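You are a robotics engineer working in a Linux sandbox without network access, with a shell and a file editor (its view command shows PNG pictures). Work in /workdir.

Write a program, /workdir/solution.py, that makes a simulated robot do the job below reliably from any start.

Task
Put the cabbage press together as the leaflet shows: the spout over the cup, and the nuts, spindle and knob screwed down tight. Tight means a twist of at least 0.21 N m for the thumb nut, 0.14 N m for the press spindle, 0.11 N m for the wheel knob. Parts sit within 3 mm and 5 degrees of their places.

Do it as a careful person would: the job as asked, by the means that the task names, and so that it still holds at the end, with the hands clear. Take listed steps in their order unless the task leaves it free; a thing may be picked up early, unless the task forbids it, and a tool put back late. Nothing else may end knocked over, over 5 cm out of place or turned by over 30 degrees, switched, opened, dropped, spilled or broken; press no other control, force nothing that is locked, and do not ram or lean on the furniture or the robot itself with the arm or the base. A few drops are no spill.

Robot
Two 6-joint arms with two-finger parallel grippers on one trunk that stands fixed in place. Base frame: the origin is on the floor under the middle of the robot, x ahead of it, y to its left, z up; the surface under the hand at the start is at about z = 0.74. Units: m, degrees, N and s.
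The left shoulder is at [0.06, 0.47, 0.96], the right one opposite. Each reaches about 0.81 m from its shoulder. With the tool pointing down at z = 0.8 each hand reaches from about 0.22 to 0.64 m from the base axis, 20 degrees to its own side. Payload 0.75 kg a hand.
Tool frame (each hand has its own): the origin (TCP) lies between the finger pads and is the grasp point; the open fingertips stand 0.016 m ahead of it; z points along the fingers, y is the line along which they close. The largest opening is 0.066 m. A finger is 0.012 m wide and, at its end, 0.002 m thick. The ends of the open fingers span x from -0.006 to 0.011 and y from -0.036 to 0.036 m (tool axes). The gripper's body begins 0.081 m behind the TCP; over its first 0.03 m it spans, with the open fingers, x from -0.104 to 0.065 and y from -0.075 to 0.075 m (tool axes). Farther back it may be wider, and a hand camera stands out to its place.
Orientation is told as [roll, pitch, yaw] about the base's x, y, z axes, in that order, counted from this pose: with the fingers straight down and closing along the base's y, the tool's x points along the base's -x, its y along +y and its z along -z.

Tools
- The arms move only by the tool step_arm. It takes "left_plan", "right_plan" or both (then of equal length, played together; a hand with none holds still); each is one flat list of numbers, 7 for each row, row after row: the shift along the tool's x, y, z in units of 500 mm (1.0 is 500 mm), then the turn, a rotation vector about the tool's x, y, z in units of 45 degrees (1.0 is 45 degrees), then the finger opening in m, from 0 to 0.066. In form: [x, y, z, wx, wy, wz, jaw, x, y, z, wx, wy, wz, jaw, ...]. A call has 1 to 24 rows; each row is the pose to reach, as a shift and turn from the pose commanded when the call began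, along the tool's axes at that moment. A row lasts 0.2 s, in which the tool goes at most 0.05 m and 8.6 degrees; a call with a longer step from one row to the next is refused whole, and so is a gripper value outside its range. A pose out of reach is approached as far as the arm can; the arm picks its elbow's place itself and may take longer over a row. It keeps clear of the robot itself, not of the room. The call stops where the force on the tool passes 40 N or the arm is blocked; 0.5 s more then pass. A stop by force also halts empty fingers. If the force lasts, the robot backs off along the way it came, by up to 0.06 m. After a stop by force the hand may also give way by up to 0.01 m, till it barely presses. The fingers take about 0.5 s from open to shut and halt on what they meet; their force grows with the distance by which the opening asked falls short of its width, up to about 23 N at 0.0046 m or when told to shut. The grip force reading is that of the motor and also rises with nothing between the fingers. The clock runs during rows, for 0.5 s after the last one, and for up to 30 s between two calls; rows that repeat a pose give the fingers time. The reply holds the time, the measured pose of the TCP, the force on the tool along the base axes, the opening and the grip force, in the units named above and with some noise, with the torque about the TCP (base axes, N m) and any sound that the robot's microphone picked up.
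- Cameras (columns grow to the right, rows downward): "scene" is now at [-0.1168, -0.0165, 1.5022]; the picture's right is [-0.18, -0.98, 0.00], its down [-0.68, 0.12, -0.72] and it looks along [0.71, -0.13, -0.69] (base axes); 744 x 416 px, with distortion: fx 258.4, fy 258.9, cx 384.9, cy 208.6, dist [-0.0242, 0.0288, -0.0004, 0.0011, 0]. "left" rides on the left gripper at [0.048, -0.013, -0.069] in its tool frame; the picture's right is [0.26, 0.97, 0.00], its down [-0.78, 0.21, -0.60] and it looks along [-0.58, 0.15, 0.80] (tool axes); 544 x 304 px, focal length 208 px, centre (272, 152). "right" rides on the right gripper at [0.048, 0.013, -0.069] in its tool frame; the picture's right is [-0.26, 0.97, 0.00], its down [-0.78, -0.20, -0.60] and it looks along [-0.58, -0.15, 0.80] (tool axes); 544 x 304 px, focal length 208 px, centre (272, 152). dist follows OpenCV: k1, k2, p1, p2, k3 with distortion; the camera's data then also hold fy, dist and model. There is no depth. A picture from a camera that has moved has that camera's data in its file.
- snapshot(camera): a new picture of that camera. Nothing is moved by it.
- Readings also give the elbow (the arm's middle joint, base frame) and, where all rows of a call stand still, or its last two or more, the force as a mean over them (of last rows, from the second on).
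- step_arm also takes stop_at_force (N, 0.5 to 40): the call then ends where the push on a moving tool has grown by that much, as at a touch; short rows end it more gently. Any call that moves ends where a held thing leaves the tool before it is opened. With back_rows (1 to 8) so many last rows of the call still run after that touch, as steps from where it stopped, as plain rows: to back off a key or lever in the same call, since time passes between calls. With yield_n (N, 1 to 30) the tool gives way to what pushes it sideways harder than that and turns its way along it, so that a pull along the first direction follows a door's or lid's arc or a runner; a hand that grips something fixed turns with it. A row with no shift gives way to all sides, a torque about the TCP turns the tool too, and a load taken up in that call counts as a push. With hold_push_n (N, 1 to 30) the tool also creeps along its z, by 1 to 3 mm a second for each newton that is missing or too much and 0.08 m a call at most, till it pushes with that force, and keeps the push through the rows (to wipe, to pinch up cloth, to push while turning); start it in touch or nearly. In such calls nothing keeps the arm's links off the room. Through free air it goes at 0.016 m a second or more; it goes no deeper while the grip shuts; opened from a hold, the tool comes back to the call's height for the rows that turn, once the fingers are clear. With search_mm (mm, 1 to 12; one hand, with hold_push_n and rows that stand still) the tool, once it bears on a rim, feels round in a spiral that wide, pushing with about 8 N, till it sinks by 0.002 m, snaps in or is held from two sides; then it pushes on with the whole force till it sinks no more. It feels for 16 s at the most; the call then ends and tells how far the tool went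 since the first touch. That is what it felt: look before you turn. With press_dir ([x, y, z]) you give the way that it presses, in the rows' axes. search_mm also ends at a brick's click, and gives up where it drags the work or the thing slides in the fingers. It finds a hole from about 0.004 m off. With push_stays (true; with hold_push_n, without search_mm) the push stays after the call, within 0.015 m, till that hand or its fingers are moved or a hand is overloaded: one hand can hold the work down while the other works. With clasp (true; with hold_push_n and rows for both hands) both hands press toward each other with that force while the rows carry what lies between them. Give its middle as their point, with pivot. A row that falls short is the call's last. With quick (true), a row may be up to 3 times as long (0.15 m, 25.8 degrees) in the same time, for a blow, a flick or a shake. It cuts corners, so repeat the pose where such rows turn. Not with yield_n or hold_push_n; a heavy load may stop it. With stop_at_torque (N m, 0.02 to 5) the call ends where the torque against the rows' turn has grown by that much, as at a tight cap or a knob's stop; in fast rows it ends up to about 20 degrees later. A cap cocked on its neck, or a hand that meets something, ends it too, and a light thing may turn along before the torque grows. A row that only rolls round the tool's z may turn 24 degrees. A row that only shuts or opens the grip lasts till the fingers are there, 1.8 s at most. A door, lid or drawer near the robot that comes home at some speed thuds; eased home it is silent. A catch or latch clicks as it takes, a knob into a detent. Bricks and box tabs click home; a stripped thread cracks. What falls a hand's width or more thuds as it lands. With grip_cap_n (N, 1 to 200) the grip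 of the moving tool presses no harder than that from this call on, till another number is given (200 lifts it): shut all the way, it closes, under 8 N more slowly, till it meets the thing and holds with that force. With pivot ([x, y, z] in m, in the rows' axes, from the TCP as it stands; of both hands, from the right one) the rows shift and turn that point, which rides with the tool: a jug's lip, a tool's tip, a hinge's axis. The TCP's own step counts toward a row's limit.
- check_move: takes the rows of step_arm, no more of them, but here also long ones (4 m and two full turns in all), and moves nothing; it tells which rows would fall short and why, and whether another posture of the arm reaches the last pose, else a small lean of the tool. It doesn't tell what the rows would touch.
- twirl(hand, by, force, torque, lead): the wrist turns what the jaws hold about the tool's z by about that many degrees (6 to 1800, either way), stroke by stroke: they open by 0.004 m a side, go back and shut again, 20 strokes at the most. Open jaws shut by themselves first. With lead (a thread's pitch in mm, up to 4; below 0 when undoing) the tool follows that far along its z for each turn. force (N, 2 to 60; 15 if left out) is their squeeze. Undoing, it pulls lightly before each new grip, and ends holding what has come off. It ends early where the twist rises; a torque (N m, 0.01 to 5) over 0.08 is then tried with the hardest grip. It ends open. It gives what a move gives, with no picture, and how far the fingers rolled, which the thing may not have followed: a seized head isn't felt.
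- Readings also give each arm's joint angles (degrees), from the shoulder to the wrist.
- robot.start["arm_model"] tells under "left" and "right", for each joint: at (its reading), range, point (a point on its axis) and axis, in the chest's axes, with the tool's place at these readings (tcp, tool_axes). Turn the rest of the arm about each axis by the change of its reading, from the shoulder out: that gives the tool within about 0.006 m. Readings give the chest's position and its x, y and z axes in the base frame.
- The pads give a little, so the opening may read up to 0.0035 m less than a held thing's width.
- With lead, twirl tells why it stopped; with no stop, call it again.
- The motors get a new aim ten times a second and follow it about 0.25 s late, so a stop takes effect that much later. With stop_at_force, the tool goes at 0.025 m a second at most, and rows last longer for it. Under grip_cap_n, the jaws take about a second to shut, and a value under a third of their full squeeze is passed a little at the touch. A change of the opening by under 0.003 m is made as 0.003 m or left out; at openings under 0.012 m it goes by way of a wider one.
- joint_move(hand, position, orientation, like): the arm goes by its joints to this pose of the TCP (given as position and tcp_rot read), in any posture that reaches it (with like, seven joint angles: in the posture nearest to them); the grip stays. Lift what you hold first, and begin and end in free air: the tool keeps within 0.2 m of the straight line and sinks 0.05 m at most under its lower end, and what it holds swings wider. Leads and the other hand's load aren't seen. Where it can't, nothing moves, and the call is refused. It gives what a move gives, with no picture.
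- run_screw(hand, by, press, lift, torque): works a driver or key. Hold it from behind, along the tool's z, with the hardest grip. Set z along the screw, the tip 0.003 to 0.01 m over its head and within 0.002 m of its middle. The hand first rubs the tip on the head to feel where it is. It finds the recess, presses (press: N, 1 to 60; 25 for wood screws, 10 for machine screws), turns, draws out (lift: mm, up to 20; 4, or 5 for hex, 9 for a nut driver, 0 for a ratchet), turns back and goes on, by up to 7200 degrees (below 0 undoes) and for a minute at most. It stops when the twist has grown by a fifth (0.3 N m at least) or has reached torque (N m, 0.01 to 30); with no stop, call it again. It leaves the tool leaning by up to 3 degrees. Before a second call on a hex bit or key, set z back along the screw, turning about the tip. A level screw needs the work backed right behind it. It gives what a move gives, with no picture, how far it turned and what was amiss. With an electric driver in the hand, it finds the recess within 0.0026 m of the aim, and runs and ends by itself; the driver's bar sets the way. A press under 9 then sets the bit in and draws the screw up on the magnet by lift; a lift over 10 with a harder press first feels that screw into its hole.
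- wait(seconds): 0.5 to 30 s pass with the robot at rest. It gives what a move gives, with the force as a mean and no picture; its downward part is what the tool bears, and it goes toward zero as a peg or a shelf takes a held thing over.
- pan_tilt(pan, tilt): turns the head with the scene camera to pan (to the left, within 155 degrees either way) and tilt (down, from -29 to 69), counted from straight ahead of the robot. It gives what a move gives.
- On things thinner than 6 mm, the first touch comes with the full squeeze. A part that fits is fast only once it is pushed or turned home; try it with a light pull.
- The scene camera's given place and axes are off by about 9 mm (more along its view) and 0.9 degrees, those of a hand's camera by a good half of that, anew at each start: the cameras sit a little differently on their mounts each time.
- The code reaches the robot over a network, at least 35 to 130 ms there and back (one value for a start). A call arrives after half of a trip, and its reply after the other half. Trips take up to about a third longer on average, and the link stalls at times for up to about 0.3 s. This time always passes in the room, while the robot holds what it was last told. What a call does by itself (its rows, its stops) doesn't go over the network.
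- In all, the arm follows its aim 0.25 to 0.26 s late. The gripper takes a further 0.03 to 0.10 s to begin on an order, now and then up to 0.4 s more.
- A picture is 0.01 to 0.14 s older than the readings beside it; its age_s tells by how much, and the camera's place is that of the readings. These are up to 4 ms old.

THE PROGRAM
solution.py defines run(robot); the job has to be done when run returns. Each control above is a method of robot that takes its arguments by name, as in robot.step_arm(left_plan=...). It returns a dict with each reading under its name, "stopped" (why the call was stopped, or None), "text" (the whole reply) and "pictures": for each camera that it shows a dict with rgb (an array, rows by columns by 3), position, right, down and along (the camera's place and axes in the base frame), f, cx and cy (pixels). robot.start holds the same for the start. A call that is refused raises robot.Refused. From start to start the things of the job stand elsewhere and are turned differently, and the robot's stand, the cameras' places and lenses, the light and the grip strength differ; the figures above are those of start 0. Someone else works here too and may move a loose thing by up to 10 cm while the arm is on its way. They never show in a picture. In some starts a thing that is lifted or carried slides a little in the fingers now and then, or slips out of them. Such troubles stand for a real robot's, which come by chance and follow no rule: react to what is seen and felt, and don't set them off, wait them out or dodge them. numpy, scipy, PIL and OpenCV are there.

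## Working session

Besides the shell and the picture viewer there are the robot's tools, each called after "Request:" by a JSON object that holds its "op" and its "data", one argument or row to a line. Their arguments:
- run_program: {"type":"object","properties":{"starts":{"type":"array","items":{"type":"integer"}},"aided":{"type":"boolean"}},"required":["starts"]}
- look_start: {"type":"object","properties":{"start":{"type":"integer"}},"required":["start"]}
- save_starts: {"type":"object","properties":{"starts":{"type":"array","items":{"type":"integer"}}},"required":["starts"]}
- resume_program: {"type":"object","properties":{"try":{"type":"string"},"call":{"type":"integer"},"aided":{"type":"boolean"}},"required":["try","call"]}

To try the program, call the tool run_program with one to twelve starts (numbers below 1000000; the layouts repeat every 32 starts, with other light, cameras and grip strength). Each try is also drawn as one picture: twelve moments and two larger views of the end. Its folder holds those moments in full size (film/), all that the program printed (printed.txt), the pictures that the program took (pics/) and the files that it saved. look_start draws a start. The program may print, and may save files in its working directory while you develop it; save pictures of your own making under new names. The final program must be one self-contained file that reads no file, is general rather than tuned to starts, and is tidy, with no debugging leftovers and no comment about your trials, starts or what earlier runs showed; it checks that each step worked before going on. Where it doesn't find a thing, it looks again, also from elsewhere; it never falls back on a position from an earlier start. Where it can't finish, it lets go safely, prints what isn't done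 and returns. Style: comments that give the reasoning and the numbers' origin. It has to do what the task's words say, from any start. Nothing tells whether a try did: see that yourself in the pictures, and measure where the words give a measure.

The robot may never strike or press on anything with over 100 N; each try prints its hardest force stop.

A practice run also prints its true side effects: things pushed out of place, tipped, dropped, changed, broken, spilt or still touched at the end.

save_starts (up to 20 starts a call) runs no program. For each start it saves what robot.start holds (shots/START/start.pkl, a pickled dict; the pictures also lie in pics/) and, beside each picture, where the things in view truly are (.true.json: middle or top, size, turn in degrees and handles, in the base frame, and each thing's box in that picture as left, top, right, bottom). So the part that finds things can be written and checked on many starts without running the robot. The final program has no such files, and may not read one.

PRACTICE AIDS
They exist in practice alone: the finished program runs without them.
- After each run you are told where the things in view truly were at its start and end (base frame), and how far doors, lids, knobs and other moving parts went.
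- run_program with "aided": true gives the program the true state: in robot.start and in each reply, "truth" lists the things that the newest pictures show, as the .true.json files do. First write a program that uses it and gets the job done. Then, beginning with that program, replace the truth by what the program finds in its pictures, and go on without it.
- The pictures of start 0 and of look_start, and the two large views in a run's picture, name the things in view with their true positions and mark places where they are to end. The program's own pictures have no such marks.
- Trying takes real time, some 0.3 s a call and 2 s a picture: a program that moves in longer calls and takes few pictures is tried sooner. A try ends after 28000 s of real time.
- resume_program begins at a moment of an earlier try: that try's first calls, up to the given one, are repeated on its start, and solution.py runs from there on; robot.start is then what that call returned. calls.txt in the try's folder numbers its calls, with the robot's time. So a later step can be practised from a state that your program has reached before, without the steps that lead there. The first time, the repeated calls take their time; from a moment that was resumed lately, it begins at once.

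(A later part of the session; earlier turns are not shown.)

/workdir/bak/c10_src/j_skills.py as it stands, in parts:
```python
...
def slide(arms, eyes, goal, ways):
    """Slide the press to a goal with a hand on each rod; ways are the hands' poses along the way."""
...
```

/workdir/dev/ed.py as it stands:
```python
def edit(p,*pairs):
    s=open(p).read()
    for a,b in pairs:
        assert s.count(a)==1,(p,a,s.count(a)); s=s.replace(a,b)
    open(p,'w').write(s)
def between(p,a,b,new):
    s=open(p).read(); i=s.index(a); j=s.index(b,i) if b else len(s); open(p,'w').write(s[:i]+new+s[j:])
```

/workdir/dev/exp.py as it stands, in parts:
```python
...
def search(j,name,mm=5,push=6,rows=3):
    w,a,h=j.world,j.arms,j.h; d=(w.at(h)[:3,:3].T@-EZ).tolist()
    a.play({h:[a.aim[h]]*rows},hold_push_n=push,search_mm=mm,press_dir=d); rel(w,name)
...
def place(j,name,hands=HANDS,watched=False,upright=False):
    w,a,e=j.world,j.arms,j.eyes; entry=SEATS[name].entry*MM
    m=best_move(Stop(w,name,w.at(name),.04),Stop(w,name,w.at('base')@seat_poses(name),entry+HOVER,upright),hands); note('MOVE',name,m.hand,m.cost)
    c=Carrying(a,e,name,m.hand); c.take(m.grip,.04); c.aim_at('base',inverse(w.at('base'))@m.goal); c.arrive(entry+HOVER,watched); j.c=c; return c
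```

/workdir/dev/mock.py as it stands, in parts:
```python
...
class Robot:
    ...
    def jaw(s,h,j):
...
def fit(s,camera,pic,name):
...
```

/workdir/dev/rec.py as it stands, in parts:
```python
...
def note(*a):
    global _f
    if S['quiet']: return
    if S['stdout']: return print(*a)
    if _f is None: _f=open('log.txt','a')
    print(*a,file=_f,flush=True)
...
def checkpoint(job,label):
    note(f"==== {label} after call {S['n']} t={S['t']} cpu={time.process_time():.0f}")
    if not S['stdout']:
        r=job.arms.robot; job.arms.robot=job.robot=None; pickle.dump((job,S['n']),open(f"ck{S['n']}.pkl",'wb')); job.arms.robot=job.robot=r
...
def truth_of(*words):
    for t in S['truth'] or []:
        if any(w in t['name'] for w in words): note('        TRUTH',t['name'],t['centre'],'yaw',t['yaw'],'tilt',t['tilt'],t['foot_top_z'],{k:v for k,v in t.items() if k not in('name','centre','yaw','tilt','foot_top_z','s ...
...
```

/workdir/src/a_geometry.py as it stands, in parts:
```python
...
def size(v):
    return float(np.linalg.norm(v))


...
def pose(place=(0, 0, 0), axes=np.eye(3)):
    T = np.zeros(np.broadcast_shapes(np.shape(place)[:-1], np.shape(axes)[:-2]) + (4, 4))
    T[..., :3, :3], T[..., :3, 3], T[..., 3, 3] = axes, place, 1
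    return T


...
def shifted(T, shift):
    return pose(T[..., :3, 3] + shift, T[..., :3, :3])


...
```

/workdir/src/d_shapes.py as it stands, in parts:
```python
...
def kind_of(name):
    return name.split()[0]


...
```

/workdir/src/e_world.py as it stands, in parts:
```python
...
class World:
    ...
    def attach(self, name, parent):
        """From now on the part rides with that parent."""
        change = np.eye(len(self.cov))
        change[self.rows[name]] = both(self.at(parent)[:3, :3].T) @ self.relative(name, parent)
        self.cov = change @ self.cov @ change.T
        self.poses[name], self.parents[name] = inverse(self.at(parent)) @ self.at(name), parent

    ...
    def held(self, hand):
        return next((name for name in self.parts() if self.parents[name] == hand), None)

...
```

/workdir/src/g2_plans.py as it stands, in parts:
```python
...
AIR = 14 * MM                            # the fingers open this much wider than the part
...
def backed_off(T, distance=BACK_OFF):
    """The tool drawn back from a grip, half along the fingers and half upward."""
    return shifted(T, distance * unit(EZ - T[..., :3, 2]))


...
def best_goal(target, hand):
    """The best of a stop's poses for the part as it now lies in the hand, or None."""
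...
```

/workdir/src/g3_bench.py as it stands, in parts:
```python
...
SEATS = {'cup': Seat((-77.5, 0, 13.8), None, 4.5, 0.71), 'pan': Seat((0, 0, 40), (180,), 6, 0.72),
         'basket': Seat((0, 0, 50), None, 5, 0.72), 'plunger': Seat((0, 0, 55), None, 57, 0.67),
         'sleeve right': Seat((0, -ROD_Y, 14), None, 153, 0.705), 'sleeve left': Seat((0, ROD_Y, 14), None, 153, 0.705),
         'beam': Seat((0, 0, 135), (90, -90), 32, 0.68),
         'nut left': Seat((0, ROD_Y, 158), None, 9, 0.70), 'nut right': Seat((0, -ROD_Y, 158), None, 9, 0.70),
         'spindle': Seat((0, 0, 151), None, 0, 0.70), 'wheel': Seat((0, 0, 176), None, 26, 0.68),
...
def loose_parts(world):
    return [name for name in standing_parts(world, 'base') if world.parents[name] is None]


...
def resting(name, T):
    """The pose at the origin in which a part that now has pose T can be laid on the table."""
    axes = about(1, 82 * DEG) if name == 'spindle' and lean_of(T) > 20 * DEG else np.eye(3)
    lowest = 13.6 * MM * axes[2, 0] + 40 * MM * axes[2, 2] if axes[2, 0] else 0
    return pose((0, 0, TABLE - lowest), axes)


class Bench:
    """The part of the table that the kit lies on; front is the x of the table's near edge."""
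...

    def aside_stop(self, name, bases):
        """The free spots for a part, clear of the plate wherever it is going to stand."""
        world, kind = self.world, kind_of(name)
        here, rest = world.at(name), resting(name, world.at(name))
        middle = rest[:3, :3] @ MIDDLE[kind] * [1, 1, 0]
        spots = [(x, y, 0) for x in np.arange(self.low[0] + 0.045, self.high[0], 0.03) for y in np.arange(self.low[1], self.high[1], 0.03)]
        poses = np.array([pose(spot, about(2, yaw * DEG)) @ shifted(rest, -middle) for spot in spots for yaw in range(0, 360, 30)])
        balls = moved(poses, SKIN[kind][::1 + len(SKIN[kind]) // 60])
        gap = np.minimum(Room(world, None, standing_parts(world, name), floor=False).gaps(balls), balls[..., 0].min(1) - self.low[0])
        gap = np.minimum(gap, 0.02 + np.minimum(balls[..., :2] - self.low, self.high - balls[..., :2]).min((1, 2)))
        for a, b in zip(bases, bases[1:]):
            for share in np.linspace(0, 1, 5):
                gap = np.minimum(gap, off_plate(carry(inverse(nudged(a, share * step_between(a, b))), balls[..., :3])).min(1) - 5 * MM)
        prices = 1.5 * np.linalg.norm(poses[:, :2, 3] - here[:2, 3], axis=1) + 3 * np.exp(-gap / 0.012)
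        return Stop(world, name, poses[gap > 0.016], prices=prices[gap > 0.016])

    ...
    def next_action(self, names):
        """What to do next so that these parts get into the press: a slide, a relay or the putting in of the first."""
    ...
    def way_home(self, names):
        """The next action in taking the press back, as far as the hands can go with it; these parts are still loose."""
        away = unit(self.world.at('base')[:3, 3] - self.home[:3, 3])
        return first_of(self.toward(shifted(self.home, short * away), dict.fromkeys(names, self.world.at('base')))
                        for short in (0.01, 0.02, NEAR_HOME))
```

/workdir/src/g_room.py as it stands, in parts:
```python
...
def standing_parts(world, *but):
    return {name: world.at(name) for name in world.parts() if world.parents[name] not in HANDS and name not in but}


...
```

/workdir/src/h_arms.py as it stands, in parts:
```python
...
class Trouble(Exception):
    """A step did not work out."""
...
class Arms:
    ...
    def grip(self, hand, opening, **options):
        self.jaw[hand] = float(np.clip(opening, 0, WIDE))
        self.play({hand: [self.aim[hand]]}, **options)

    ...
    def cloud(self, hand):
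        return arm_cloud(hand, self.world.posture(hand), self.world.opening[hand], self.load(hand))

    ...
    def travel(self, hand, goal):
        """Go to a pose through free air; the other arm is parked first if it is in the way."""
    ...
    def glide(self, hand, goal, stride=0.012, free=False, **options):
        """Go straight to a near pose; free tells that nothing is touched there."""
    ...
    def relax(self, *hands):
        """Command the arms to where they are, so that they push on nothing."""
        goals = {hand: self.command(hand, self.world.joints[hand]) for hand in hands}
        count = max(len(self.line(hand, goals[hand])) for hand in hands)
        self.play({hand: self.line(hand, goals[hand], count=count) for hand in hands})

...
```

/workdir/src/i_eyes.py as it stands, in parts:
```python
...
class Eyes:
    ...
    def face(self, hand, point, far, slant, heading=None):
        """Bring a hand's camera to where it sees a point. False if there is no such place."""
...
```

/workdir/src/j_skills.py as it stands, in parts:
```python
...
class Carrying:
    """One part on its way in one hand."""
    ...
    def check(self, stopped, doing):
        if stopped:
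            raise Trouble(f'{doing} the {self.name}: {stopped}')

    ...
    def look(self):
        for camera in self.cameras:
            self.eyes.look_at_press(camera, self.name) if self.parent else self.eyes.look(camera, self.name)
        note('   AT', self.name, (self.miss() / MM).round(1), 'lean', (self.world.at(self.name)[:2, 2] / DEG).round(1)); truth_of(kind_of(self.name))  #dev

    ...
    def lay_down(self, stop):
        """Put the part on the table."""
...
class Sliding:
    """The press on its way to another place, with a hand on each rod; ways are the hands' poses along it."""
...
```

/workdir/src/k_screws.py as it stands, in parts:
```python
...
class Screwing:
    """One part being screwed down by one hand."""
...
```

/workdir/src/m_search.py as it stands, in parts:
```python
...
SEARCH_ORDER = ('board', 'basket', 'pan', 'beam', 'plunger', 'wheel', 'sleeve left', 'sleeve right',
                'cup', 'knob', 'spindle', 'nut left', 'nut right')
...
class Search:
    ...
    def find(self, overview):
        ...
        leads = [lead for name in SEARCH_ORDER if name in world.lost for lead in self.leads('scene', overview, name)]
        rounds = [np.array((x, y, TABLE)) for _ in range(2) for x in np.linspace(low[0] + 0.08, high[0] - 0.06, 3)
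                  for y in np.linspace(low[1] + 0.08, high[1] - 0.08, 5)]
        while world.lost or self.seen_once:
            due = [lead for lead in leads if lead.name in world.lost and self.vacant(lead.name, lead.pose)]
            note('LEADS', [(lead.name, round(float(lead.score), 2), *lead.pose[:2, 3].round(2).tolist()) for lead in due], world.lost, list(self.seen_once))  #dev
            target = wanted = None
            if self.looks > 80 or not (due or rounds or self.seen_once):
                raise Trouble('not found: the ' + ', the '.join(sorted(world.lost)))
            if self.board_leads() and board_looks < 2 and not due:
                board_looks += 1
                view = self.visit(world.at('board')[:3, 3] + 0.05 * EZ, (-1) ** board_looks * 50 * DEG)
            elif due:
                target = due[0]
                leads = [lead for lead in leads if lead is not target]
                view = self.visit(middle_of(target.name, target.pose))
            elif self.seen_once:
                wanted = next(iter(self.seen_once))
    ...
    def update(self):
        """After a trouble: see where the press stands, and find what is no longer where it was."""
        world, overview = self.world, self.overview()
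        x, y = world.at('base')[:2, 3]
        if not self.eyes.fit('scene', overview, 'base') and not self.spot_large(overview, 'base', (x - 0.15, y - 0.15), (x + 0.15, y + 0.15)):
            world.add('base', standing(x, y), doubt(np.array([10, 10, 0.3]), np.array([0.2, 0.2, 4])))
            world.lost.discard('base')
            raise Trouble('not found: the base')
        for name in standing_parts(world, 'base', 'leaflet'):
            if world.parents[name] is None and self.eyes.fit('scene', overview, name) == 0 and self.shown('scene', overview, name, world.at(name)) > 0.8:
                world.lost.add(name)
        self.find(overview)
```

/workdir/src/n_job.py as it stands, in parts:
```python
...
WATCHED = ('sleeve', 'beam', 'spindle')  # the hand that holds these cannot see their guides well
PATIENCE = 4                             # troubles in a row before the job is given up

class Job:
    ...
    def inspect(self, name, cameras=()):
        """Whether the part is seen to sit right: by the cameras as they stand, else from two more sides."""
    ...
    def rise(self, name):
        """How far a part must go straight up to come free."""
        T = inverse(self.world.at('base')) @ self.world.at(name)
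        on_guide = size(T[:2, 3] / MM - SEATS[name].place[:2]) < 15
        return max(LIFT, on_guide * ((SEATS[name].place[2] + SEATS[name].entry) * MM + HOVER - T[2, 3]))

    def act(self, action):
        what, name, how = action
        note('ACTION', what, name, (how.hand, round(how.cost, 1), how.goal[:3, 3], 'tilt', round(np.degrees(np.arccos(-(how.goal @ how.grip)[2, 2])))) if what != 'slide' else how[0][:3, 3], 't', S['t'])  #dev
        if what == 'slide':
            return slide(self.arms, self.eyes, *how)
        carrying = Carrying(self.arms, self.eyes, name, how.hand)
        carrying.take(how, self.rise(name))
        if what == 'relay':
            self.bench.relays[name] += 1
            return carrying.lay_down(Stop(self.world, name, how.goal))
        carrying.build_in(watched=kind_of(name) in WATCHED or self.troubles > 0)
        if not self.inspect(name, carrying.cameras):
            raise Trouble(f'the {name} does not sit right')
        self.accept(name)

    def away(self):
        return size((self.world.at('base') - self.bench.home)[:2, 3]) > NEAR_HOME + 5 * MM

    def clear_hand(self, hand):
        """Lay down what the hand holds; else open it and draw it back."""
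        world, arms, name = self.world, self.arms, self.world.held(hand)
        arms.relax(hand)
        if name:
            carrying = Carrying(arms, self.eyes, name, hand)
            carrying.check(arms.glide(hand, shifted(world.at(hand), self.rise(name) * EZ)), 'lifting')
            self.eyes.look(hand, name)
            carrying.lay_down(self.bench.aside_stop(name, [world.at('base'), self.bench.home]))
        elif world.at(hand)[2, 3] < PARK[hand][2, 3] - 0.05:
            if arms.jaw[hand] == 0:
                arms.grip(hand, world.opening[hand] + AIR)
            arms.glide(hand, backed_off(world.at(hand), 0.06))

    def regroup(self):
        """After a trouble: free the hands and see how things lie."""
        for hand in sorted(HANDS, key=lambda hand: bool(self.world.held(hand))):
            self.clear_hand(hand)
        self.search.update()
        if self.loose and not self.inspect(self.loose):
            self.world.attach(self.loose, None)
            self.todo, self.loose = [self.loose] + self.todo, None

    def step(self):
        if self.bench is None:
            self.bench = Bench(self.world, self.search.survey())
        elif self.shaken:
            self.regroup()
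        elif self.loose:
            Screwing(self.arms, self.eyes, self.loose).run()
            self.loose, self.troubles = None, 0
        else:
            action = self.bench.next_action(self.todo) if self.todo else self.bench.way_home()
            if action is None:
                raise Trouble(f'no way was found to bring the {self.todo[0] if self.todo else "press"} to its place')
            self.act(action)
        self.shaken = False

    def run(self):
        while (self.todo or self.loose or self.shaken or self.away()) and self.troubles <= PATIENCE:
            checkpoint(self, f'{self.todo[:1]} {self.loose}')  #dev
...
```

```bash
cd /workdir; python3 - <<'E'
import sys; sys.path[:0]=['dev']
from ed import *
edit('src/g3_bench.py',
('''    def aside_stop(self, name, bases):
        """The free spots for a part, clear of the plate wherever it is going to stand."""
        world, kind = self.world, kind_of(name)
        here, rest = world.at(name), resting(name, world.at(name))
''','''    def aside_stop(self, name, bases, rest=None):
        """The free spots for a part, clear of the plate wherever it is going to stand; rest is its pose at the origin."""
        world, kind, here = self.world, kind_of(name), self.world.at(name)
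        rest = resting(name, here) if rest is None else rest
'''))
edit('src/m_search.py',
('''                raise Trouble('not found: the ' + ', the '.join(sorted(world.lost)))
''','''                missing = ', the '.join(sorted(world.lost))
                world.lost.update(set(loose_parts(world)) & set(SEARCH_ORDER))       # one may have been taken for another
                raise Trouble(f'not found: the {missing}')
'''),
('''        for name in standing_parts(world, 'base', 'leaflet'):
            if world.parents[name] is None and self.eyes.fit(''','''        for name in set(loose_parts(world)) & set(SEARCH_ORDER):
            if self.eyes.fit('''))
edit('src/m_search.py',
("world.lost.update(set(loose_parts(world)) & set(SEARCH_ORDER))       #","world.lost.update(name for name in loose_parts(world) if name != 'leaflet')          #"),
('''        for name in set(loose_parts(world)) & set(SEARCH_ORDER):
            if self.eyes.fit(''','''        for name in loose_parts(world):
            if name != 'leaflet' and self.eyes.fit('''))
p='src/n_job.py'
edit(p,("PATIENCE = 4                             # troubles in a row before the job is given up",
"PATIENCE, MOST_STEPS = 4, 70             # troubles in a row, and steps in all, before the job is given up"),
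('''        if what == 'slide':
            return slide(self.arms, self.eyes, *how)
''','''        if what == 'slide':
            return self.slide(*how)
'''),
('''    def act(self, action):
''','''    def slide(self, goal, ways):
        before = self.world.at('base')
        try:
            Sliding(self.arms, self.eyes, goal, ways).run()
        finally:
            if size((self.world.at('base') - before)[:2, 3]) > 0.02:         # part of the way is progress, too
                self.troubles = 0

    def act(self, action):
'''))
between(p,'    def clear_hand(',None,'''    def clear_hand(self, hand):
        """Lay down what the hand holds; else open it and draw it back."""
        world, arms, name = self.world, self.arms, self.world.held(hand)
        arms.relax(hand)
        if name:
            carrying, bases = Carrying(arms, self.eyes, name, hand), [world.at('base'), self.bench.home]
            if world.at(name)[2, 3] < TABLE + 0.22:
                carrying.check(arms.glide(hand, shifted(world.at(hand), self.rise(name) * EZ)), 'lifting')
            self.eyes.look(hand, name)
            stop = self.bench.aside_stop(name, bases)
            if best_goal(stop, hand) is None:            # it cannot be set upright, so it goes down as it hangs
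                balls, T = arms.cloud(hand), world.at(name)
                height = T[2, 3] - (balls[:, 2] - balls[:, 3]).min() + TABLE + PRESS + 1 * MM
                stop = self.bench.aside_stop(name, bases, pose(height * EZ, T[:3, :3]))
            carrying.lay_down(stop)
        elif world.at(hand)[2, 3] < PARK[hand][2, 3] - 0.05:
            if arms.jaw[hand] == 0:
                arms.grip(hand, world.opening[hand] + AIR)
            arms.glide(hand, backed_off(world.at(hand), 0.06))

    def regroup(self):
        """After a trouble: free the hands and see how things lie."""
        for hand in sorted(HANDS, key=lambda hand: bool(self.world.held(hand))):
            self.clear_hand(hand)
        if self.bench:
            self.search.update()
        if self.loose and not self.inspect(self.loose):
            self.world.attach(self.loose, None)
            self.todo, self.loose = [self.loose] + self.todo, None
            self.search.update()
        self.shaken = False

    def survey(self):
        self.bench, self.troubles = Bench(self.world, self.search.survey()), 0

    def build(self):
        if self.loose:
            Screwing(self.arms, self.eyes, self.loose).run()
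            self.loose, self.troubles = None, 0
            return
        action = self.bench.next_action(self.todo)
        if action is None:
            raise Trouble(f'no way was found to put the {self.todo[0]} in')
        self.act(action)

    def take_back(self):
        action = self.bench.way_home(self.todo)
        if action is None:
            raise Trouble('no way was found to slide the press back')
        self.act(action)

    def attempt(self, step):
        try:
            step()
        except (Trouble, self.robot.Refused) as trouble:
            print(f'Trouble: {trouble}.')
            note('TROUBLE', trouble); truth_of('')  #dev
            self.troubles, self.shaken = self.troubles + 1, True

    def persist(self, step, needed):
        """Repeat a step while it is needed."""
        for _ in range(MOST_STEPS):
            if self.troubles > PATIENCE or not (self.shaken or needed()):
                break
            checkpoint(self, f'{self.todo[:1]} {self.loose}')  #dev
            self.attempt(self.regroup if self.shaken else step)

    def astray(self):
        """A last look from both sides: the parts of the press that should show there and do not."""
        built, seen = [name for name in SEATS if name not in self.todo], {}
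        for hand in HANDS:
            if self.eyes.face(hand, self.world.at('base')[:3, 3] + 0.1 * EZ, 0.28, 50 * DEG):
                picture = self.eyes.picture(hand)
                for name in ['base'] + built:
                    seen.setdefault(name, []).append(self.eyes.fit(hand, picture, name))
        return [name for name in built if seen.get(name) == [0, 0]]

    def finish(self):
        if self.bench and not self.shaken:
            for name in self.astray():
                print(f'Not done: the {name} is no longer seen in its place.')
        truth_of('')  #dev
        for hand in HANDS:
            self.arms.travel(hand, PARK[hand])

    def run(self):
        self.persist(self.survey, lambda: self.bench is None)
        if self.bench:
            self.persist(self.build, lambda: self.todo or self.loose)
            self.troubles = min(self.troubles, PATIENCE - 1)     # a half-built press is taken back as well
            self.persist(self.take_back, self.away)
        self.attempt(self.finish)
        undone = [f'the {self.loose} is not tight'] * bool(self.loose) + [f'the {name} is not in' for name in self.todo]
        if self.bench and self.away():
            undone.append('the press is not back in its place')
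        print('Not done: ' + '; '.join(undone) + '.' if undone else 'All parts are in and screwed down.')
        note('END', undone, 't', S['t'])  #dev


def run(robot):
    Job(robot).run()
''')
E
mkdir -p dev/layouts; cp dev/layouts_new/* dev/layouts/; rm -f dev/layouts/{1,6,7}.pkl; ls dev/layouts; cd dev; export OMP_NUM_THREADS=1 OPENBLAS_NUM_THREADS=1; (timeout 550 python3 mock.py 0 3 2>&1 | tail -20) & (timeout 550 python3 mock.py 2 4 2>&1 | tail -20); wait
```

```text
0.pkl
2.pkl
3.pkl
Not done: the spindle is not in; the wheel is not in; the knob is not in.
0 cup:l0.8 ~nut:r2.0 >>(0.41,-0.02) pan:l0.3 bat:l0.0 plr:r0.1 slt:r0.5 slt:r1.3 bem:r0.1 >>(0.41,-0.04) nut:l0.1 nut:r0.0 >>(0.41,-0.07) >>(0.44,-0.08) >>(0.44,-0.08) >>(0.44,-0.08) >>(0.44,-0.08) >>(0.44,-0.08) >>(0.44,-0.08) >>(0.44,-0.08) >>(0.44,-0.08) >>(0.44,-0.08) >>(0.44,-0.08) >>(0.44,-0.08) >>(0.44,-0.08) >>(0.44,-0.08) >>(0.44,-0.08) >>(0.44,-0.08) >>(0.44,-0.08) >>(0.44,-0.08) >>(0.44,-0.08) >>(0.44,-0.08) >>(0.44,-0.08) >>(0.44,-0.08) >>(0.44,-0.08) >>(0.44,-0.08) >>(0.44,-0.08) >>(0.44,-0.08) >>(0.44,-0.08) >>(0.44,-0.08) >>(0.44,-0.08) >>(0.44,-0.08) >>(0.44,-0.08) >>(0.44,-0.08) >>(0.44,-0.08) >>(0.44,-0.08) >>(0.44,-0.08) >>(0.44,-0.08) >>(0.44,-0.08) >>(0.44,-0.08) >>(0.44,-0.08) >>(0.44,-0.08) >>(0.44,-0.08) >>(0.44,-0.08) >>(0.44,-0.08) >>(0.44,-0.08) >>(0.44,-0.08) >>(0.44,-0.08) >>(0.44,-0.08) >>(0.44,-0.08) >>(0.44,-0.08) >>(0.44,-0.08) >>(0.44,-0.08) >>(0.44,-0.08) >>(0.44,-0.08) >>(0.44,-0.08) >>(0.44,-0.08) >>(0.44,-0.08) >>(0.53,-0.00) | INCOMPLETE t=1546 gap=-6@t=73 cpu=222
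Trouble: no way was found to put the spindle in.
Trouble: no way was found to put the spindle in.
Trouble: no way was found to put the spindle in.
Trouble: no way was found to put the spindle in.
Trouble: no way was found to put the spindle in.
Not done: the spindle is not in; the wheel is not in; the knob is not in.
3 cup:l0.6 pan:l1.4 bat:l1.6 plr:r1.7 ~nut:r1.2 >>(0.41,-0.05) slt:r0.9 slt:r1.5 bem:r-0.0 nut:l0.1 nut:r0.1 >>(0.41,-0.08) >>(0.44,-0.07) >>(0.41,0.05) >>(0.54,0.01) | INCOMPLETE t=680 gap=-8@t=179 cpu=104
Trouble: no way was found to put the spindle in.
Trouble: no way was found to put the spindle in.
Trouble: no way was found to put the spindle in.
Trouble: no way was found to put the spindle in.
Trouble: no way was found to put the spindle in.
Trouble: no way was found to slide the press back.
Trouble: no way was found to slide the press back.
Not done: the spindle is not in; the wheel is not in; the knob is not in; the press is not back in its place.
2 ~nut:l1.6 cup:l0.2 pan:l0.3 bat:l0.0 plr:l0.4 ~nut:r0.7 >>(0.36,0.01) slt:r0.0 slt:r1.4 bem:r0.1 nut:l-0.0 nut:r0.2 >>(0.36,-0.02) >>(0.37,-0.05) >>(0.36,-0.08) | INCOMPLETE t=617 gap=-3@t=164 cpu=198
Not done: the spindle is not in; the wheel is not in; the knob is not in.
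4 cup:l0.2 pan:l0.2 bat:l-0.0 plr:l1.0 ~nut:l1.1 >>(0.36,0.02) slt:r0.0 slt:r1.6 bem:r0.1 nut:l0.0 nut:r0.1 >>(0.36,-0.01) >>(0.37,-0.04) >>(0.37,-0.04) >>(0.37,-0.04) >>(0.37,-0.04) >>(0.37,-0.04) >>(0.37,-0.04) >>(0.37,-0.04) >>(0.37,-0.04) >>(0.37,-0.04) >>(0.37,-0.04) >>(0.37,-0.04) >>(0.37,-0.04) >>(0.37,-0.04) >>(0.37,-0.04) >>(0.37,-0.04) >>(0.37,-0.04) >>(0.37,-0.04) >>(0.37,-0.04) >>(0.37,-0.04) >>(0.37,-0.04) >>(0.37,-0.04) >>(0.37,-0.04) >>(0.37,-0.04) >>(0.37,-0.04) >>(0.37,-0.04) >>(0.37,-0.04) >>(0.37,-0.04) >>(0.37,-0.04) >>(0.37,-0.04) >>(0.37,-0.04) >>(0.37,-0.04) >>(0.37,-0.04) >>(0.37,-0.04) >>(0.37,-0.04) >>(0.37,-0.04) >>(0.37,-0.04) >>(0.37,-0.04) >>(0.37,-0.04) >>(0.37,-0.04) >>(0.37,-0.04) >>(0.37,-0.04) >>(0.37,-0.04) >>(0.37,-0.04) >>(0.37,-0.04) >>(0.37,-0.04) >>(0.37,-0.04) >>(0.37,-0.04) >>(0.37,-0.04) >>(0.37,-0.04) >>(0.37,-0.04) >>(0.37,-0.04) >>(0.37,-0.04) >>(0.37,-0.04) >>(0.37,-0.04) >>(0.37,-0.04) >>(0.37,-0.04) >>(0.49,0.05) | INCOMPLETE t=1489 gap=-4@t=143 cpu=200
```

Request:
{"op": "run_program", "data": {
  "starts": [160,161,162,163,164,165,166,167,168,169,170,171]
}}

```text
start 160: the program ran to its end; ended at 191 s after 91 calls; force stops 0; side effects: none; picture: runs/056_start160/film.png
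truly, at the start (base frame, m): juice cup middle [0.361, -0.075, 0.753], turned -97.0 degrees; juice pan middle [0.408, 0.359, 0.755], turned 159.0 degrees; slatted press basket middle [0.629, 0.366, 0.771], turned -71.0 degrees; press plunger middle [0.376, -0.202, 0.772], turned -165.0 degrees; column sleeve middle [0.653, -0.148, 0.812], turned -104.0 degrees; column sleeve middle [0.639, -0.201, 0.812], turned -104.0 degrees; cross beam middle [0.5, -0.238, 0.748], turned -69.0 degrees; hand wheel middle [0.366, -0.335, 0.747], turned 2.0 degrees; thumb nut middle [0.382, 0.149, 0.747], turned -89.0 degrees; thumb nut middle [0.388, 0.076, 0.747], turned 41.0 degrees; press spindle middle [0.635, -0.055, 0.756], turned -15.0 degrees; wheel knob middle [0.654, 0.228, 0.751], turned -4.0 degrees; press base middle [0.519, 0.01, 0.823], turned -90.0 degrees; peg board middle [0.638, -0.206, 0.758], turned -104.0 degrees
truly, at the end (base frame, m): juice cup middle [0.361, -0.075, 0.753], turned -97.0 degrees; juice pan middle [0.408, 0.359, 0.755], turned 159.0 degrees; slatted press basket middle [0.629, 0.366, 0.771], turned -71.0 degrees; press plunger middle [0.376, -0.202, 0.772], turned -165.0 degrees; column sleeve middle [0.639, -0.201, 0.812], turned -104.0 degrees; cross beam middle [0.5, -0.238, 0.748], turned -69.0 degrees; hand wheel middle [0.366, -0.335, 0.747], turned 2.0 degrees; thumb nut middle [0.382, 0.149, 0.747], turned -89.0 degrees; thumb nut middle [0.388, 0.076, 0.747], turned 41.0 degrees; press spindle middle [0.635, -0.055, 0.756], turned -15.0 degrees; wheel knob middle [0.654, 0.228, 0.751], turned -4.0 degrees; press base middle [0.519, 0.01, 0.823], turned -90.0 degrees; peg board middle [0.638, -0.206, 0.758], turned -104.0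 degrees; red dip pot middle [0.62, 0.47, 0.762], turned -90.0 degrees; press leaflet middle [0.822, -0.061, 0.873], turned -91.0 degrees; purple dip pot middle [0.62, 0.555, 0.762], turned -90.0 degrees

start 161: the program ran to its end; ended at 161 s after 69 calls; force stops 0; side effects: none; picture: runs/056_start161/film.png
truly, at the start (base frame, m): juice cup middle [0.327, 0.082, 0.753], turned 43.0 degrees; juice pan middle [0.359, 0.271, 0.755], turned 130.0 degrees; slatted press basket middle [0.534, 0.207, 0.771], turned -111.0 degrees; press plunger middle [0.314, -0.159, 0.772], turned -13.0 degrees; column sleeve middle [0.58, -0.162, 0.812], turned -107.0 degrees; column sleeve middle [0.564, -0.215, 0.812], turned -107.0 degrees; cross beam middle [0.441, -0.254, 0.748], turned -90.0 degrees; hand wheel middle [0.358, -0.292, 0.747], turned 90.0 degrees; thumb nut middle [0.261, -0.038, 0.747], turned 67.0 degrees; thumb nut middle [0.327, -0.053, 0.747], turned -167.0 degrees; press spindle middle [0.623, -0.173, 0.753], turned 24.0 degrees; wheel knob middle [0.471, 0.396, 0.751], turned -175.0 degrees; press base middle [0.469, 0.01, 0.823], turned -90.0 degrees; peg board middle [0.562, -0.219, 0.758], turned -107.0 degrees
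truly, at the end (base frame, m): juice cup middle [0.327, 0.082, 0.753], turned 43.0 degrees; juice pan middle [0.359, 0.271, 0.755], turned 130.0 degrees; slatted press basket middle [0.534, 0.207, 0.771], turned -111.0 degrees; press plunger middle [0.314, -0.159, 0.772], turned -13.0 degrees; column sleeve middle [0.58, -0.162, 0.812], turned -107.0 degrees; column sleeve middle [0.564, -0.215, 0.812], turned -107.0 degrees; cross beam middle [0.441, -0.254, 0.748], turned -90.0 degrees; hand wheel middle [0.358, -0.292, 0.747], turned 90.0 degrees; thumb nut middle [0.261, -0.038, 0.747], turned 67.0 degrees; thumb nut middle [0.327, -0.053, 0.747], turned -167.0 degrees; press spindle middle [0.623, -0.173, 0.753], turned 24.0 degrees; wheel knob middle [0.471, 0.396, 0.751], turned -175.0 degrees; peg board middle [0.562, -0.219, 0.758], turned -107.0 degrees; press base middle [0.469, 0.01, 0.823], turned -90.0 degrees; press leaflet middle [0.761, 0.082, 0.873], turned -93.0 degrees

start 162: the program ran to its end; ended at 181 s after 77 calls; force stops 0; side effects: none; picture: runs/056_start162/film.png
truly, at the start (base frame, m): juice cup middle [0.323, 0.076, 0.753], turned 69.0 degrees; juice pan middle [0.383, 0.302, 0.755], turned -107.0 degrees; slatted press basket middle [0.436, 0.493, 0.771], turned 7.0 degrees; press plunger middle [0.302, -0.124, 0.772], turned 69.0 degrees; column sleeve middle [0.533, -0.114, 0.812], turned -84.0 degrees; column sleeve middle [0.539, -0.169, 0.812], turned -84.0 degrees; cross beam middle [0.467, -0.202, 0.748], turned -89.0 degrees; hand wheel middle [0.347, -0.295, 0.747], turned 163.0 degrees; thumb nut middle [0.396, -0.146, 0.747], turned -96.0 degrees; thumb nut middle [0.307, -0.015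, 0.747], turned 118.0 degrees; press spindle middle [0.599, -0.207, 0.753], turned -100.0 degrees; wheel knob middle [0.302, 0.176, 0.751], turned 77.0 degrees; press base middle [0.469, 0.06, 0.823], turned -90.0 degrees; peg board middle [0.54, -0.174, 0.758], turned -84.0 degrees
truly, at the end (base frame, m): juice cup middle [0.323, 0.076, 0.753], turned 69.0 degrees; juice pan middle [0.383, 0.302, 0.755], turned -107.0 degrees; slatted press basket middle [0.436, 0.493, 0.771], turned 7.0 degrees; press plunger middle [0.302, -0.124, 0.772], turned 69.0 degrees; column sleeve middle [0.533, -0.114, 0.812], turned -84.0 degrees; column sleeve middle [0.539, -0.169, 0.812], turned -84.0 degrees; cross beam middle [0.467, -0.202, 0.748], turned -89.0 degrees; hand wheel middle [0.347, -0.295, 0.747], turned 163.0 degrees; thumb nut middle [0.396, -0.146, 0.747], turned -96.0 degrees; thumb nut middle [0.307, -0.015, 0.747], turned 118.0 degrees; press spindle middle [0.599, -0.207, 0.753], turned -100.0 degrees; wheel knob middle [0.302, 0.176, 0.751], turned 77.0 degrees; peg board middle [0.54, -0.174, 0.758], turned -84.0 degrees; press base middle [0.469, 0.06, 0.823], turned -90.0 degrees; press leaflet middle [0.731, 0.083, 0.873], turned -79.0 degrees; red dip pot middle [0.57, 0.52, 0.762], turned -90.0 degrees

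start 163: the program ran to its end; ended at 148 s after 70 calls; force stops 0; side effects: none; picture: runs/056_start163/film.png
truly, at the start (base frame, m): juice cup middle [0.37, 0.115, 0.753], turned 48.0 degrees; juice pan middle [0.4, 0.262, 0.755], turned 3.0 degrees; slatted press basket middle [0.603, 0.343, 0.771], turned -138.0 degrees; press plunger middle [0.395, -0.165, 0.772], turned -167.0 degrees; column sleeve middle [0.657, -0.132, 0.812], turned -92.0 degrees; column sleeve middle [0.656, -0.187, 0.812], turned -92.0 degrees; cross beam middle [0.568, -0.248, 0.748], turned -98.0 degrees; hand wheel middle [0.412, -0.302, 0.747], turned -90.0 degrees; thumb nut middle [0.539, 0.171, 0.747], turned -154.0 degrees; thumb nut middle [0.364, 0.023, 0.747], turned -172.0 degrees; press spindle middle [0.674, -0.355, 0.754], turned 29.0 degrees; wheel knob middle [0.42, 0.424, 0.751], turned -162.0 degrees; press base middle [0.519, 0.01, 0.823], turned -90.0 degrees; peg board middle [0.655, -0.192, 0.758], turned -92.0 degrees
truly, at the end (base frame, m): juice cup middle [0.37, 0.115, 0.753], turned 48.0 degrees; juice pan middle [0.4, 0.262, 0.755], turned 3.0 degrees; slatted press basket middle [0.603, 0.343, 0.771], turned -138.0 degrees; press plunger middle [0.395, -0.165, 0.772], turned -167.0 degrees; column sleeve middle [0.657, -0.132, 0.812], turned -92.0 degrees; column sleeve middle [0.656, -0.187, 0.812], turned -92.0 degrees; cross beam middle [0.568, -0.248, 0.748], turned -98.0 degrees; hand wheel middle [0.412, -0.302, 0.747], turned -90.0 degrees; thumb nut middle [0.539, 0.171, 0.747], turned -154.0 degrees; thumb nut middle [0.364, 0.023, 0.747], turned -172.0 degrees; press spindle middle [0.674, -0.355, 0.754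], turned 29.0 degrees; wheel knob middle [0.42, 0.424, 0.751], turned -162.0 degrees; red dip pot middle [0.62, 0.47, 0.762], turned -90.0 degrees; press base middle [0.519, 0.01, 0.823], turned -90.0 degrees; yellow dip pot middle [0.535, 0.555, 0.762], turned -90.0 degrees; peg board middle [0.655, -0.192, 0.758], turned -92.0 degrees

start 164: the program ran to its end; ended at 142 s after 71 calls; force stops 0; side effects: none; picture: runs/056_start164/film.png
truly, at the start (base frame, m): juice cup middle [0.296, 0.054, 0.753], turned -116.0 degrees; juice pan middle [0.354, 0.288, 0.755], turned -68.0 degrees; slatted press basket middle [0.582, 0.32, 0.771], turned -174.0 degrees; press plunger middle [0.356, -0.138, 0.772], turned -10.0 degrees; column sleeve middle [0.536, -0.153, 0.812], turned -68.0 degrees; column sleeve middle [0.556, -0.204, 0.812], turned -68.0 degrees; cross beam middle [0.461, -0.194, 0.748], turned -91.0 degrees; hand wheel middle [0.335, -0.252, 0.747], turned -91.0 degrees; thumb nut middle [0.309, -0.013, 0.747], turned 164.0 degrees; thumb nut middle [0.271, -0.129, 0.747], turned 134.0 degrees; press spindle middle [0.338, -0.222, 0.759], turned 123.0 degrees; wheel knob middle [0.326, 0.422, 0.751], turned 62.0 degrees; press base middle [0.469, 0.06, 0.823], turned -90.0 degrees; peg board middle [0.558, -0.209, 0.758], turned -68.0 degrees; press leaflet middle [0.73, 0.005, 0.873], turned -90.0 degrees
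truly, at the end (base frame, m): juice cup middle [0.296, 0.054, 0.753], turned -116.0 degrees; juice pan middle [0.354, 0.288, 0.755], turned -68.0 degrees; slatted press basket middle [0.582, 0.32, 0.771], turned -174.0 degrees; press plunger middle [0.356, -0.138, 0.772], turned -10.0 degrees; column sleeve middle [0.536, -0.153, 0.812], turned -68.0 degrees; column sleeve middle [0.556, -0.204, 0.812], turned -68.0 degrees; cross beam middle [0.461, -0.194, 0.748], turned -91.0 degrees; hand wheel middle [0.335, -0.252, 0.747], turned -91.0 degrees; thumb nut middle [0.309, -0.013, 0.747], turned 164.0 degrees; thumb nut middle [0.271, -0.129, 0.747], turned 134.0 degrees; press spindle middle [0.338, -0.222, 0.759], turned 123.0 degrees; press base middle [0.469, 0.06, 0.823], turned -90.0 degrees; peg board middle [0.558, -0.209, 0.758], turned -68.0 degrees; press leaflet middle [0.73, 0.005, 0.873], turned -90.0 degrees

start 165: the program ran to its end; ended at 189 s after 85 calls; force stops 0; side effects: none; picture: runs/056_start165/film.png
truly, at the start (base frame, m): juice cup middle [0.505, 0.445, 0.753], turned -162.0 degrees; juice pan middle [0.456, 0.321, 0.755], turned -74.0 degrees; slatted press basket middle [0.714, 0.435, 0.771], turned 30.0 degrees; press plunger middle [0.404, 0.093, 0.772], turned -77.0 degrees; column sleeve middle [0.657, -0.06, 0.812], turned -95.0 degrees; column sleeve middle [0.652, -0.115, 0.812], turned -95.0 degrees; cross beam middle [0.524, -0.15, 0.748], turned -79.0 degrees; hand wheel middle [0.408, -0.166, 0.747], turned -99.0 degrees; thumb nut middle [0.395, 0.208, 0.747], turned 144.0 degrees; thumb nut middle [0.371, 0.007, 0.747], turned -156.0 degrees; press spindle middle [0.616, -0.232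, 0.753], turned -172.0 degrees; wheel knob middle [0.687, 0.301, 0.751], turned 149.0 degrees; press base middle [0.569, 0.11, 0.823], turned -90.0 degrees
truly, at the end (base frame, m): juice cup middle [0.505, 0.445, 0.753], turned -162.0 degrees; juice pan middle [0.456, 0.321, 0.755], turned -74.0 degrees; slatted press basket middle [0.714, 0.435, 0.771], turned 30.0 degrees; press plunger middle [0.404, 0.093, 0.772], turned -77.0 degrees; column sleeve middle [0.657, -0.06, 0.812], turned -95.0 degrees; column sleeve middle [0.652, -0.115, 0.812], turned -95.0 degrees; cross beam middle [0.524, -0.15, 0.748], turned -79.0 degrees; hand wheel middle [0.408, -0.166, 0.747], turned -99.0 degrees; thumb nut middle [0.395, 0.208, 0.747], turned 144.0 degrees; thumb nut middle [0.371, 0.007, 0.747], turned -156.0 degrees; press spindle middle [0.616, -0.232, 0.753], turned -172.0 degrees; wheel knob middle [0.687, 0.301, 0.751], turned 149.0 degrees; purple pot lid middle [0.497, 0.655, 0.755], turned -90.0 degrees; yellow dip pot middle [0.585, 0.655, 0.762], turned -90.0 degrees; red dip pot middle [0.67, 0.57, 0.762], turned -90.0 degrees; peg board middle [0.651, -0.12, 0.758], turned -95.0 degrees

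start 166: the program ran to its end; ended at 216 s after 102 calls; force stops 0; side effects: none; picture: runs/056_start166/film.png
truly, at the start (base frame, m): juice cup middle [0.558, 0.266, 0.753], turned -135.0 degrees; juice pan middle [0.43, 0.257, 0.755], turned 6.0 degrees; slatted press basket middle [0.666, 0.41, 0.771], turned -131.0 degrees; press plunger middle [0.414, -0.148, 0.772], turned 75.0 degrees; column sleeve middle [0.704, -0.151, 0.812], turned -99.0 degrees; column sleeve middle [0.695, -0.205, 0.812], turned -99.0 degrees; cross beam middle [0.568, -0.178, 0.748], turned -95.0 degrees; hand wheel middle [0.41, -0.279, 0.747], turned 13.0 degrees; thumb nut middle [0.693, 0.152, 0.747], turned 89.0 degrees; thumb nut middle [0.506, -0.199, 0.747], turned -167.0 degrees; press spindle middle [0.478, -0.29, 0.753], turned -15.0 degrees; wheel knob middle [0.438, 0.486, 0.751], turned 110.0 degrees; press base middle [0.569, 0.06, 0.823], turned -90.0 degrees; peg board middle [0.695, -0.21, 0.758], turned -99.0 degrees
truly, at the end (base frame, m): juice cup middle [0.558, 0.266, 0.753], turned -135.0 degrees; juice pan middle [0.43, 0.257, 0.755], turned 6.0 degrees; slatted press basket middle [0.666, 0.41, 0.771], turned -131.0 degrees; press plunger middle [0.414, -0.148, 0.772], turned 75.0 degrees; column sleeve middle [0.704, -0.151, 0.812], turned -99.0 degrees; column sleeve middle [0.695, -0.205, 0.812], turned -99.0 degrees; cross beam middle [0.568, -0.178, 0.748], turned -95.0 degrees; hand wheel middle [0.41, -0.279, 0.747], turned 13.0 degrees; thumb nut middle [0.693, 0.152, 0.747], turned 89.0 degrees; thumb nut middle [0.506, -0.199, 0.747], turned -167.0 degrees; press spindle middle [0.478, -0.29, 0.753],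 turned -15.0 degrees; wheel knob middle [0.438, 0.486, 0.751], turned 110.0 degrees; red dip pot middle [0.67, 0.52, 0.762], turned -90.0 degrees; yellow dip pot middle [0.585, 0.605, 0.762], turned -90.0 degrees; purple pot lid middle [0.497, 0.605, 0.755], turned -90.0 degrees; press base middle [0.569, 0.06, 0.823], turned -90.0 degrees

start 167: the program ran to its end; ended at 147 s after 64 calls; force stops 0; side effects: none; picture: runs/056_start167/film.png
truly, at the start (base frame, m): juice cup middle [0.356, 0.288, 0.753], turned 63.0 degrees; juice pan middle [0.335, 0.474, 0.755], turned -17.0 degrees; slatted press basket middle [0.497, 0.325, 0.771], turned 174.0 degrees; press plunger middle [0.276, -0.071, 0.772], turned -90.0 degrees; column sleeve middle [0.506, -0.073, 0.812], turned -83.0 degrees; column sleeve middle [0.513, -0.128, 0.812], turned -83.0 degrees; cross beam middle [0.367, -0.142, 0.748], turned -93.0 degrees; hand wheel middle [0.269, -0.186, 0.747], turned -107.0 degrees; thumb nut middle [0.559, 0.132, 0.747], turned 41.0 degrees; thumb nut middle [0.244, 0.024, 0.747], turned -93.0 degrees; press spindle middle [0.593, -0.195, 0.753], turned 23.0 degrees; wheel knob middle [0.266, 0.339, 0.751], turned 47.0 degrees; press base middle [0.419, 0.11, 0.823], turned -90.0 degrees; press leaflet middle [0.706, 0.134, 0.873], turned -91.0 degrees; peg board middle [0.514, -0.133, 0.758], turned -83.0 degrees
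truly, at the end (base frame, m): juice cup middle [0.356, 0.288, 0.753], turned 63.0 degrees; juice pan middle [0.335, 0.474, 0.755], turned -17.0 degrees; slatted press basket middle [0.497, 0.325, 0.771], turned 174.0 degrees; press plunger middle [0.276, -0.071, 0.772], turned -90.0 degrees; column sleeve middle [0.506, -0.073, 0.812], turned -83.0 degrees; column sleeve middle [0.513, -0.128, 0.812], turned -83.0 degrees; cross beam middle [0.367, -0.142, 0.748], turned -93.0 degrees; hand wheel middle [0.269, -0.186, 0.747], turned -107.0 degrees; thumb nut middle [0.559, 0.132, 0.747], turned 41.0 degrees; thumb nut middle [0.244, 0.024, 0.747], turned -93.0 degrees; press spindle middle [0.593, -0.195, 0.753], turned 23.0 degrees; wheel knob middle [0.266, 0.339, 0.751], turned 47.0 degrees; peg board middle [0.514, -0.133, 0.758], turned -83.0 degrees; red dip pot middle [0.52, 0.57, 0.762], turned -90.0 degrees; press base middle [0.419, 0.11, 0.823], turned -90.0 degrees; purple pot lid middle [0.347, 0.655, 0.755], turned -90.0 degrees

start 168: the program ran to its end; ended at 177 s after 78 calls; force stops 0; side effects: none; picture: runs/056_start168/film.png
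truly, at the start (base frame, m): juice cup middle [0.387, 0.176, 0.753], turned -89.0 degrees; juice pan middle [0.334, 0.328, 0.755], turned 175.0 degrees; slatted press basket middle [0.539, 0.34, 0.771], turned 2.0 degrees; press plunger middle [0.401, -0.095, 0.772], turned 112.0 degrees; column sleeve middle [0.649, -0.064, 0.812], turned -126.0 degrees; column sleeve middle [0.617, -0.108, 0.812], turned -126.0 degrees; cross beam middle [0.499, -0.148, 0.748], turned -92.0 degrees; hand wheel middle [0.404, -0.251, 0.747], turned -172.0 degrees; thumb nut middle [0.383, 0.099, 0.747], turned 24.0 degrees; thumb nut middle [0.657, 0.173, 0.747], turned -3.0 degrees; press spindle middle [0.595, -0.023, 0.754], turned 112.0 degrees; wheel knob middle [0.535, 0.419, 0.751], turned 179.0 degrees; press base middle [0.519, 0.11, 0.823], turned -90.0 degrees; peg board middle [0.614, -0.112, 0.758], turned -126.0 degrees
truly, at the end (base frame, m): juice cup middle [0.387, 0.176, 0.753], turned -89.0 degrees; juice pan middle [0.334, 0.328, 0.755], turned 175.0 degrees; slatted press basket middle [0.539, 0.34, 0.771], turned 2.0 degrees; press plunger middle [0.401, -0.095, 0.772], turned 112.0 degrees; column sleeve middle [0.649, -0.064, 0.812], turned -126.0 degrees; column sleeve middle [0.617, -0.108, 0.812], turned -126.0 degrees; cross beam middle [0.499, -0.148, 0.748], turned -92.0 degrees; hand wheel middle [0.404, -0.251, 0.747], turned -172.0 degrees; thumb nut middle [0.383, 0.099, 0.747], turned 24.0 degrees; thumb nut middle [0.657, 0.173, 0.747], turned -3.0 degrees; press spindle middle [0.595, -0.023, 0.754], turned 112.0 degrees; wheel knob middle [0.535, 0.419, 0.751], turned 179.0 degrees; press base middle [0.519, 0.11, 0.823], turned -90.0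 degrees; peg board middle [0.614, -0.112, 0.758], turned -126.0 degrees; purple pot lid middle [0.447, 0.655, 0.755], turned -90.0 degrees; yellow dip pot middle [0.535, 0.655, 0.762], turned -90.0 degrees

start 169: the program ran to its end; ended at 154 s after 72 calls; force stops 0; side effects: none; picture: runs/056_start169/film.png
truly, at the start (base frame, m): juice cup middle [0.435, 0.124, 0.753], turned -89.0 degrees; juice pan middle [0.479, 0.301, 0.755], turned -71.0 degrees; slatted press basket middle [0.654, 0.167, 0.771], turned 55.0 degrees; press plunger middle [0.466, -0.247, 0.772], turned 174.0 degrees; column sleeve middle [0.669, -0.237, 0.812], turned -107.0 degrees; column sleeve middle [0.652, -0.29, 0.812], turned -107.0 degrees; cross beam middle [0.555, -0.285, 0.748], turned -85.0 degrees; hand wheel middle [0.419, -0.382, 0.747], turned -138.0 degrees; thumb nut middle [0.421, -0.098, 0.747], turned -84.0 degrees; thumb nut middle [0.42, -0.04, 0.747], turned 30.0 degrees; press spindle middle [0.649, -0.414, 0.754], turned -68.0 degrees; wheel knob middle [0.656, 0.278, 0.751], turned 77.0 degrees; press base middle [0.569, -0.04, 0.823], turned -90.0 degrees; peg board middle [0.651, -0.295, 0.758], turned -107.0 degrees
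truly, at the end (base frame, m): juice cup middle [0.435, 0.124, 0.753], turned -89.0 degrees; juice pan middle [0.479, 0.301, 0.755], turned -71.0 degrees; slatted press basket middle [0.654, 0.167, 0.771], turned 55.0 degrees; column sleeve middle [0.669, -0.237, 0.812], turned -107.0 degrees; column sleeve middle [0.652, -0.29, 0.812], turned -107.0 degrees; cross beam middle [0.555, -0.285, 0.748], turned -85.0 degrees; thumb nut middle [0.421, -0.098, 0.747], turned -84.0 degrees; thumb nut middle [0.42, -0.04, 0.747], turned 30.0 degrees; press spindle middle [0.649, -0.414, 0.754], turned -68.0 degrees; wheel knob middle [0.656, 0.278, 0.751], turned 77.0 degrees; red dip pot middle [0.67, 0.42, 0.762], turned -90.0 degrees; purple dip pot middle [0.67, 0.505, 0.762], turned -90.0 degrees; yellow dip pot middle [0.585, 0.505, 0.762], turned -90.0 degrees; green dip pot middle [0.67, 0.59, 0.762], turned -90.0 degrees; press base middle [0.569, -0.04, 0.823], turned -90.0 degrees; purple pot lid middle [0.497, 0.505, 0.755], turned -90.0 degrees

start 170: the program ran to its end; ended at 149 s after 68 calls; force stops 0; side effects: none; picture: runs/056_start170/film.png
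truly, at the start (base frame, m): juice cup middle [0.373, 0.158, 0.753], turned -159.0 degrees; juice pan middle [0.413, 0.306, 0.755], turned -174.0 degrees; slatted press basket middle [0.573, 0.197, 0.771], turned -82.0 degrees; press plunger middle [0.379, -0.185, 0.772], turned -91.0 degrees; column sleeve middle [0.605, -0.187, 0.812], turned -89.0 degrees; column sleeve middle [0.606, -0.242, 0.812], turned -89.0 degrees; cross beam middle [0.525, -0.247, 0.748], turned -94.0 degrees; hand wheel middle [0.401, -0.313, 0.747], turned -54.0 degrees; thumb nut middle [0.378, -0.005, 0.747], turned -65.0 degrees; thumb nut middle [0.332, -0.093, 0.747], turned 94.0 degrees; press spindle middle [0.327, -0.064, 0.754], turned 98.0 degrees; wheel knob middle [0.514, 0.341, 0.751], turned 125.0 degrees; press base middle [0.519, 0.01, 0.823], turned -90.0 degrees; peg board middle [0.606, -0.247, 0.758], turned -89.0 degrees
truly, at the end (base frame, m): juice cup middle [0.373, 0.158, 0.753], turned -159.0 degrees; juice pan middle [0.413, 0.306, 0.755], turned -174.0 degrees; slatted press basket middle [0.573, 0.197, 0.771], turned -82.0 degrees; press plunger middle [0.379, -0.185, 0.772], turned -91.0 degrees; column sleeve middle [0.605, -0.187, 0.812], turned -89.0 degrees; column sleeve middle [0.606, -0.242, 0.812], turned -89.0 degrees; cross beam middle [0.525, -0.247, 0.748], turned -94.0 degrees; hand wheel middle [0.401, -0.313, 0.747], turned -54.0 degrees; thumb nut middle [0.378, -0.005, 0.747], turned -65.0 degrees; thumb nut middle [0.332, -0.093, 0.747], turned 94.0 degrees; press spindle middle [0.327, -0.064, 0.754], turned 98.0 degrees; wheel knob middle [0.514, 0.341, 0.751], turned 125.0 degrees; red dip pot middle [0.62, 0.47, 0.762], turned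 -90.0 degrees; yellow dip pot middle [0.535, 0.555, 0.762], turned -90.0 degrees; purple pot lid middle [0.447, 0.555, 0.755], turned -90.0 degrees; purple dip pot middle [0.62, 0.555, 0.762], turned -90.0 degrees

start 171: the program ran to its end; ended at 474 s after 177 calls; force stops 0; side effects: none; picture: runs/056_start171/film.png
truly, at the start (base frame, m): juice cup middle [0.372, 0.115, 0.753], turned 5.0 degrees; juice pan middle [0.401, 0.311, 0.755], turned -65.0 degrees; slatted press basket middle [0.573, 0.346, 0.771], turned 94.0 degrees; press plunger middle [0.382, -0.097, 0.772], turned -84.0 degrees; column sleeve middle [0.619, -0.083, 0.812], turned -89.0 degrees; column sleeve middle [0.62, -0.138, 0.812], turned -89.0 degrees; cross beam middle [0.498, -0.146, 0.748], turned -79.0 degrees; hand wheel middle [0.4, -0.211, 0.747], turned -92.0 degrees; thumb nut middle [0.395, -0.016, 0.747], turned 150.0 degrees; thumb nut middle [0.343, 0.052, 0.747], turned 104.0 degrees; press spindle middle [0.707, -0.194, 0.754], turned -110.0 degrees; wheel knob middle [0.362, 0.192, 0.751], turned -125.0 degrees; press base middle [0.519, 0.11, 0.823], turned -90.0 degrees
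truly, at the end (base frame, m): juice cup middle [0.372, 0.115, 0.753], turned 5.0 degrees; juice pan middle [0.401, 0.311, 0.755], turned -65.0 degrees; slatted press basket middle [0.573, 0.346, 0.771], turned 94.0 degrees; press plunger middle [0.382, -0.097, 0.772], turned -84.0 degrees; column sleeve middle [0.619, -0.083, 0.812], turned -89.0 degrees; column sleeve middle [0.62, -0.138, 0.812], turned -89.0 degrees; cross beam middle [0.498, -0.146, 0.748], turned -79.0 degrees; hand wheel middle [0.4, -0.211, 0.747], turned -92.0 degrees; thumb nut middle [0.395, -0.016, 0.747], turned 150.0 degrees; thumb nut middle [0.343, 0.052, 0.747], turned 104.0 degrees; press spindle middle [0.707, -0.194, 0.754], turned -110.0 degrees; wheel knob middle [0.362, 0.192, 0.751], turned -125.0 degrees; press base middle [0.519, 0.11, 0.823], turned -90.0 degrees; peg board middle [0.62, -0.143, 0.758], turned -89.0 degrees
```

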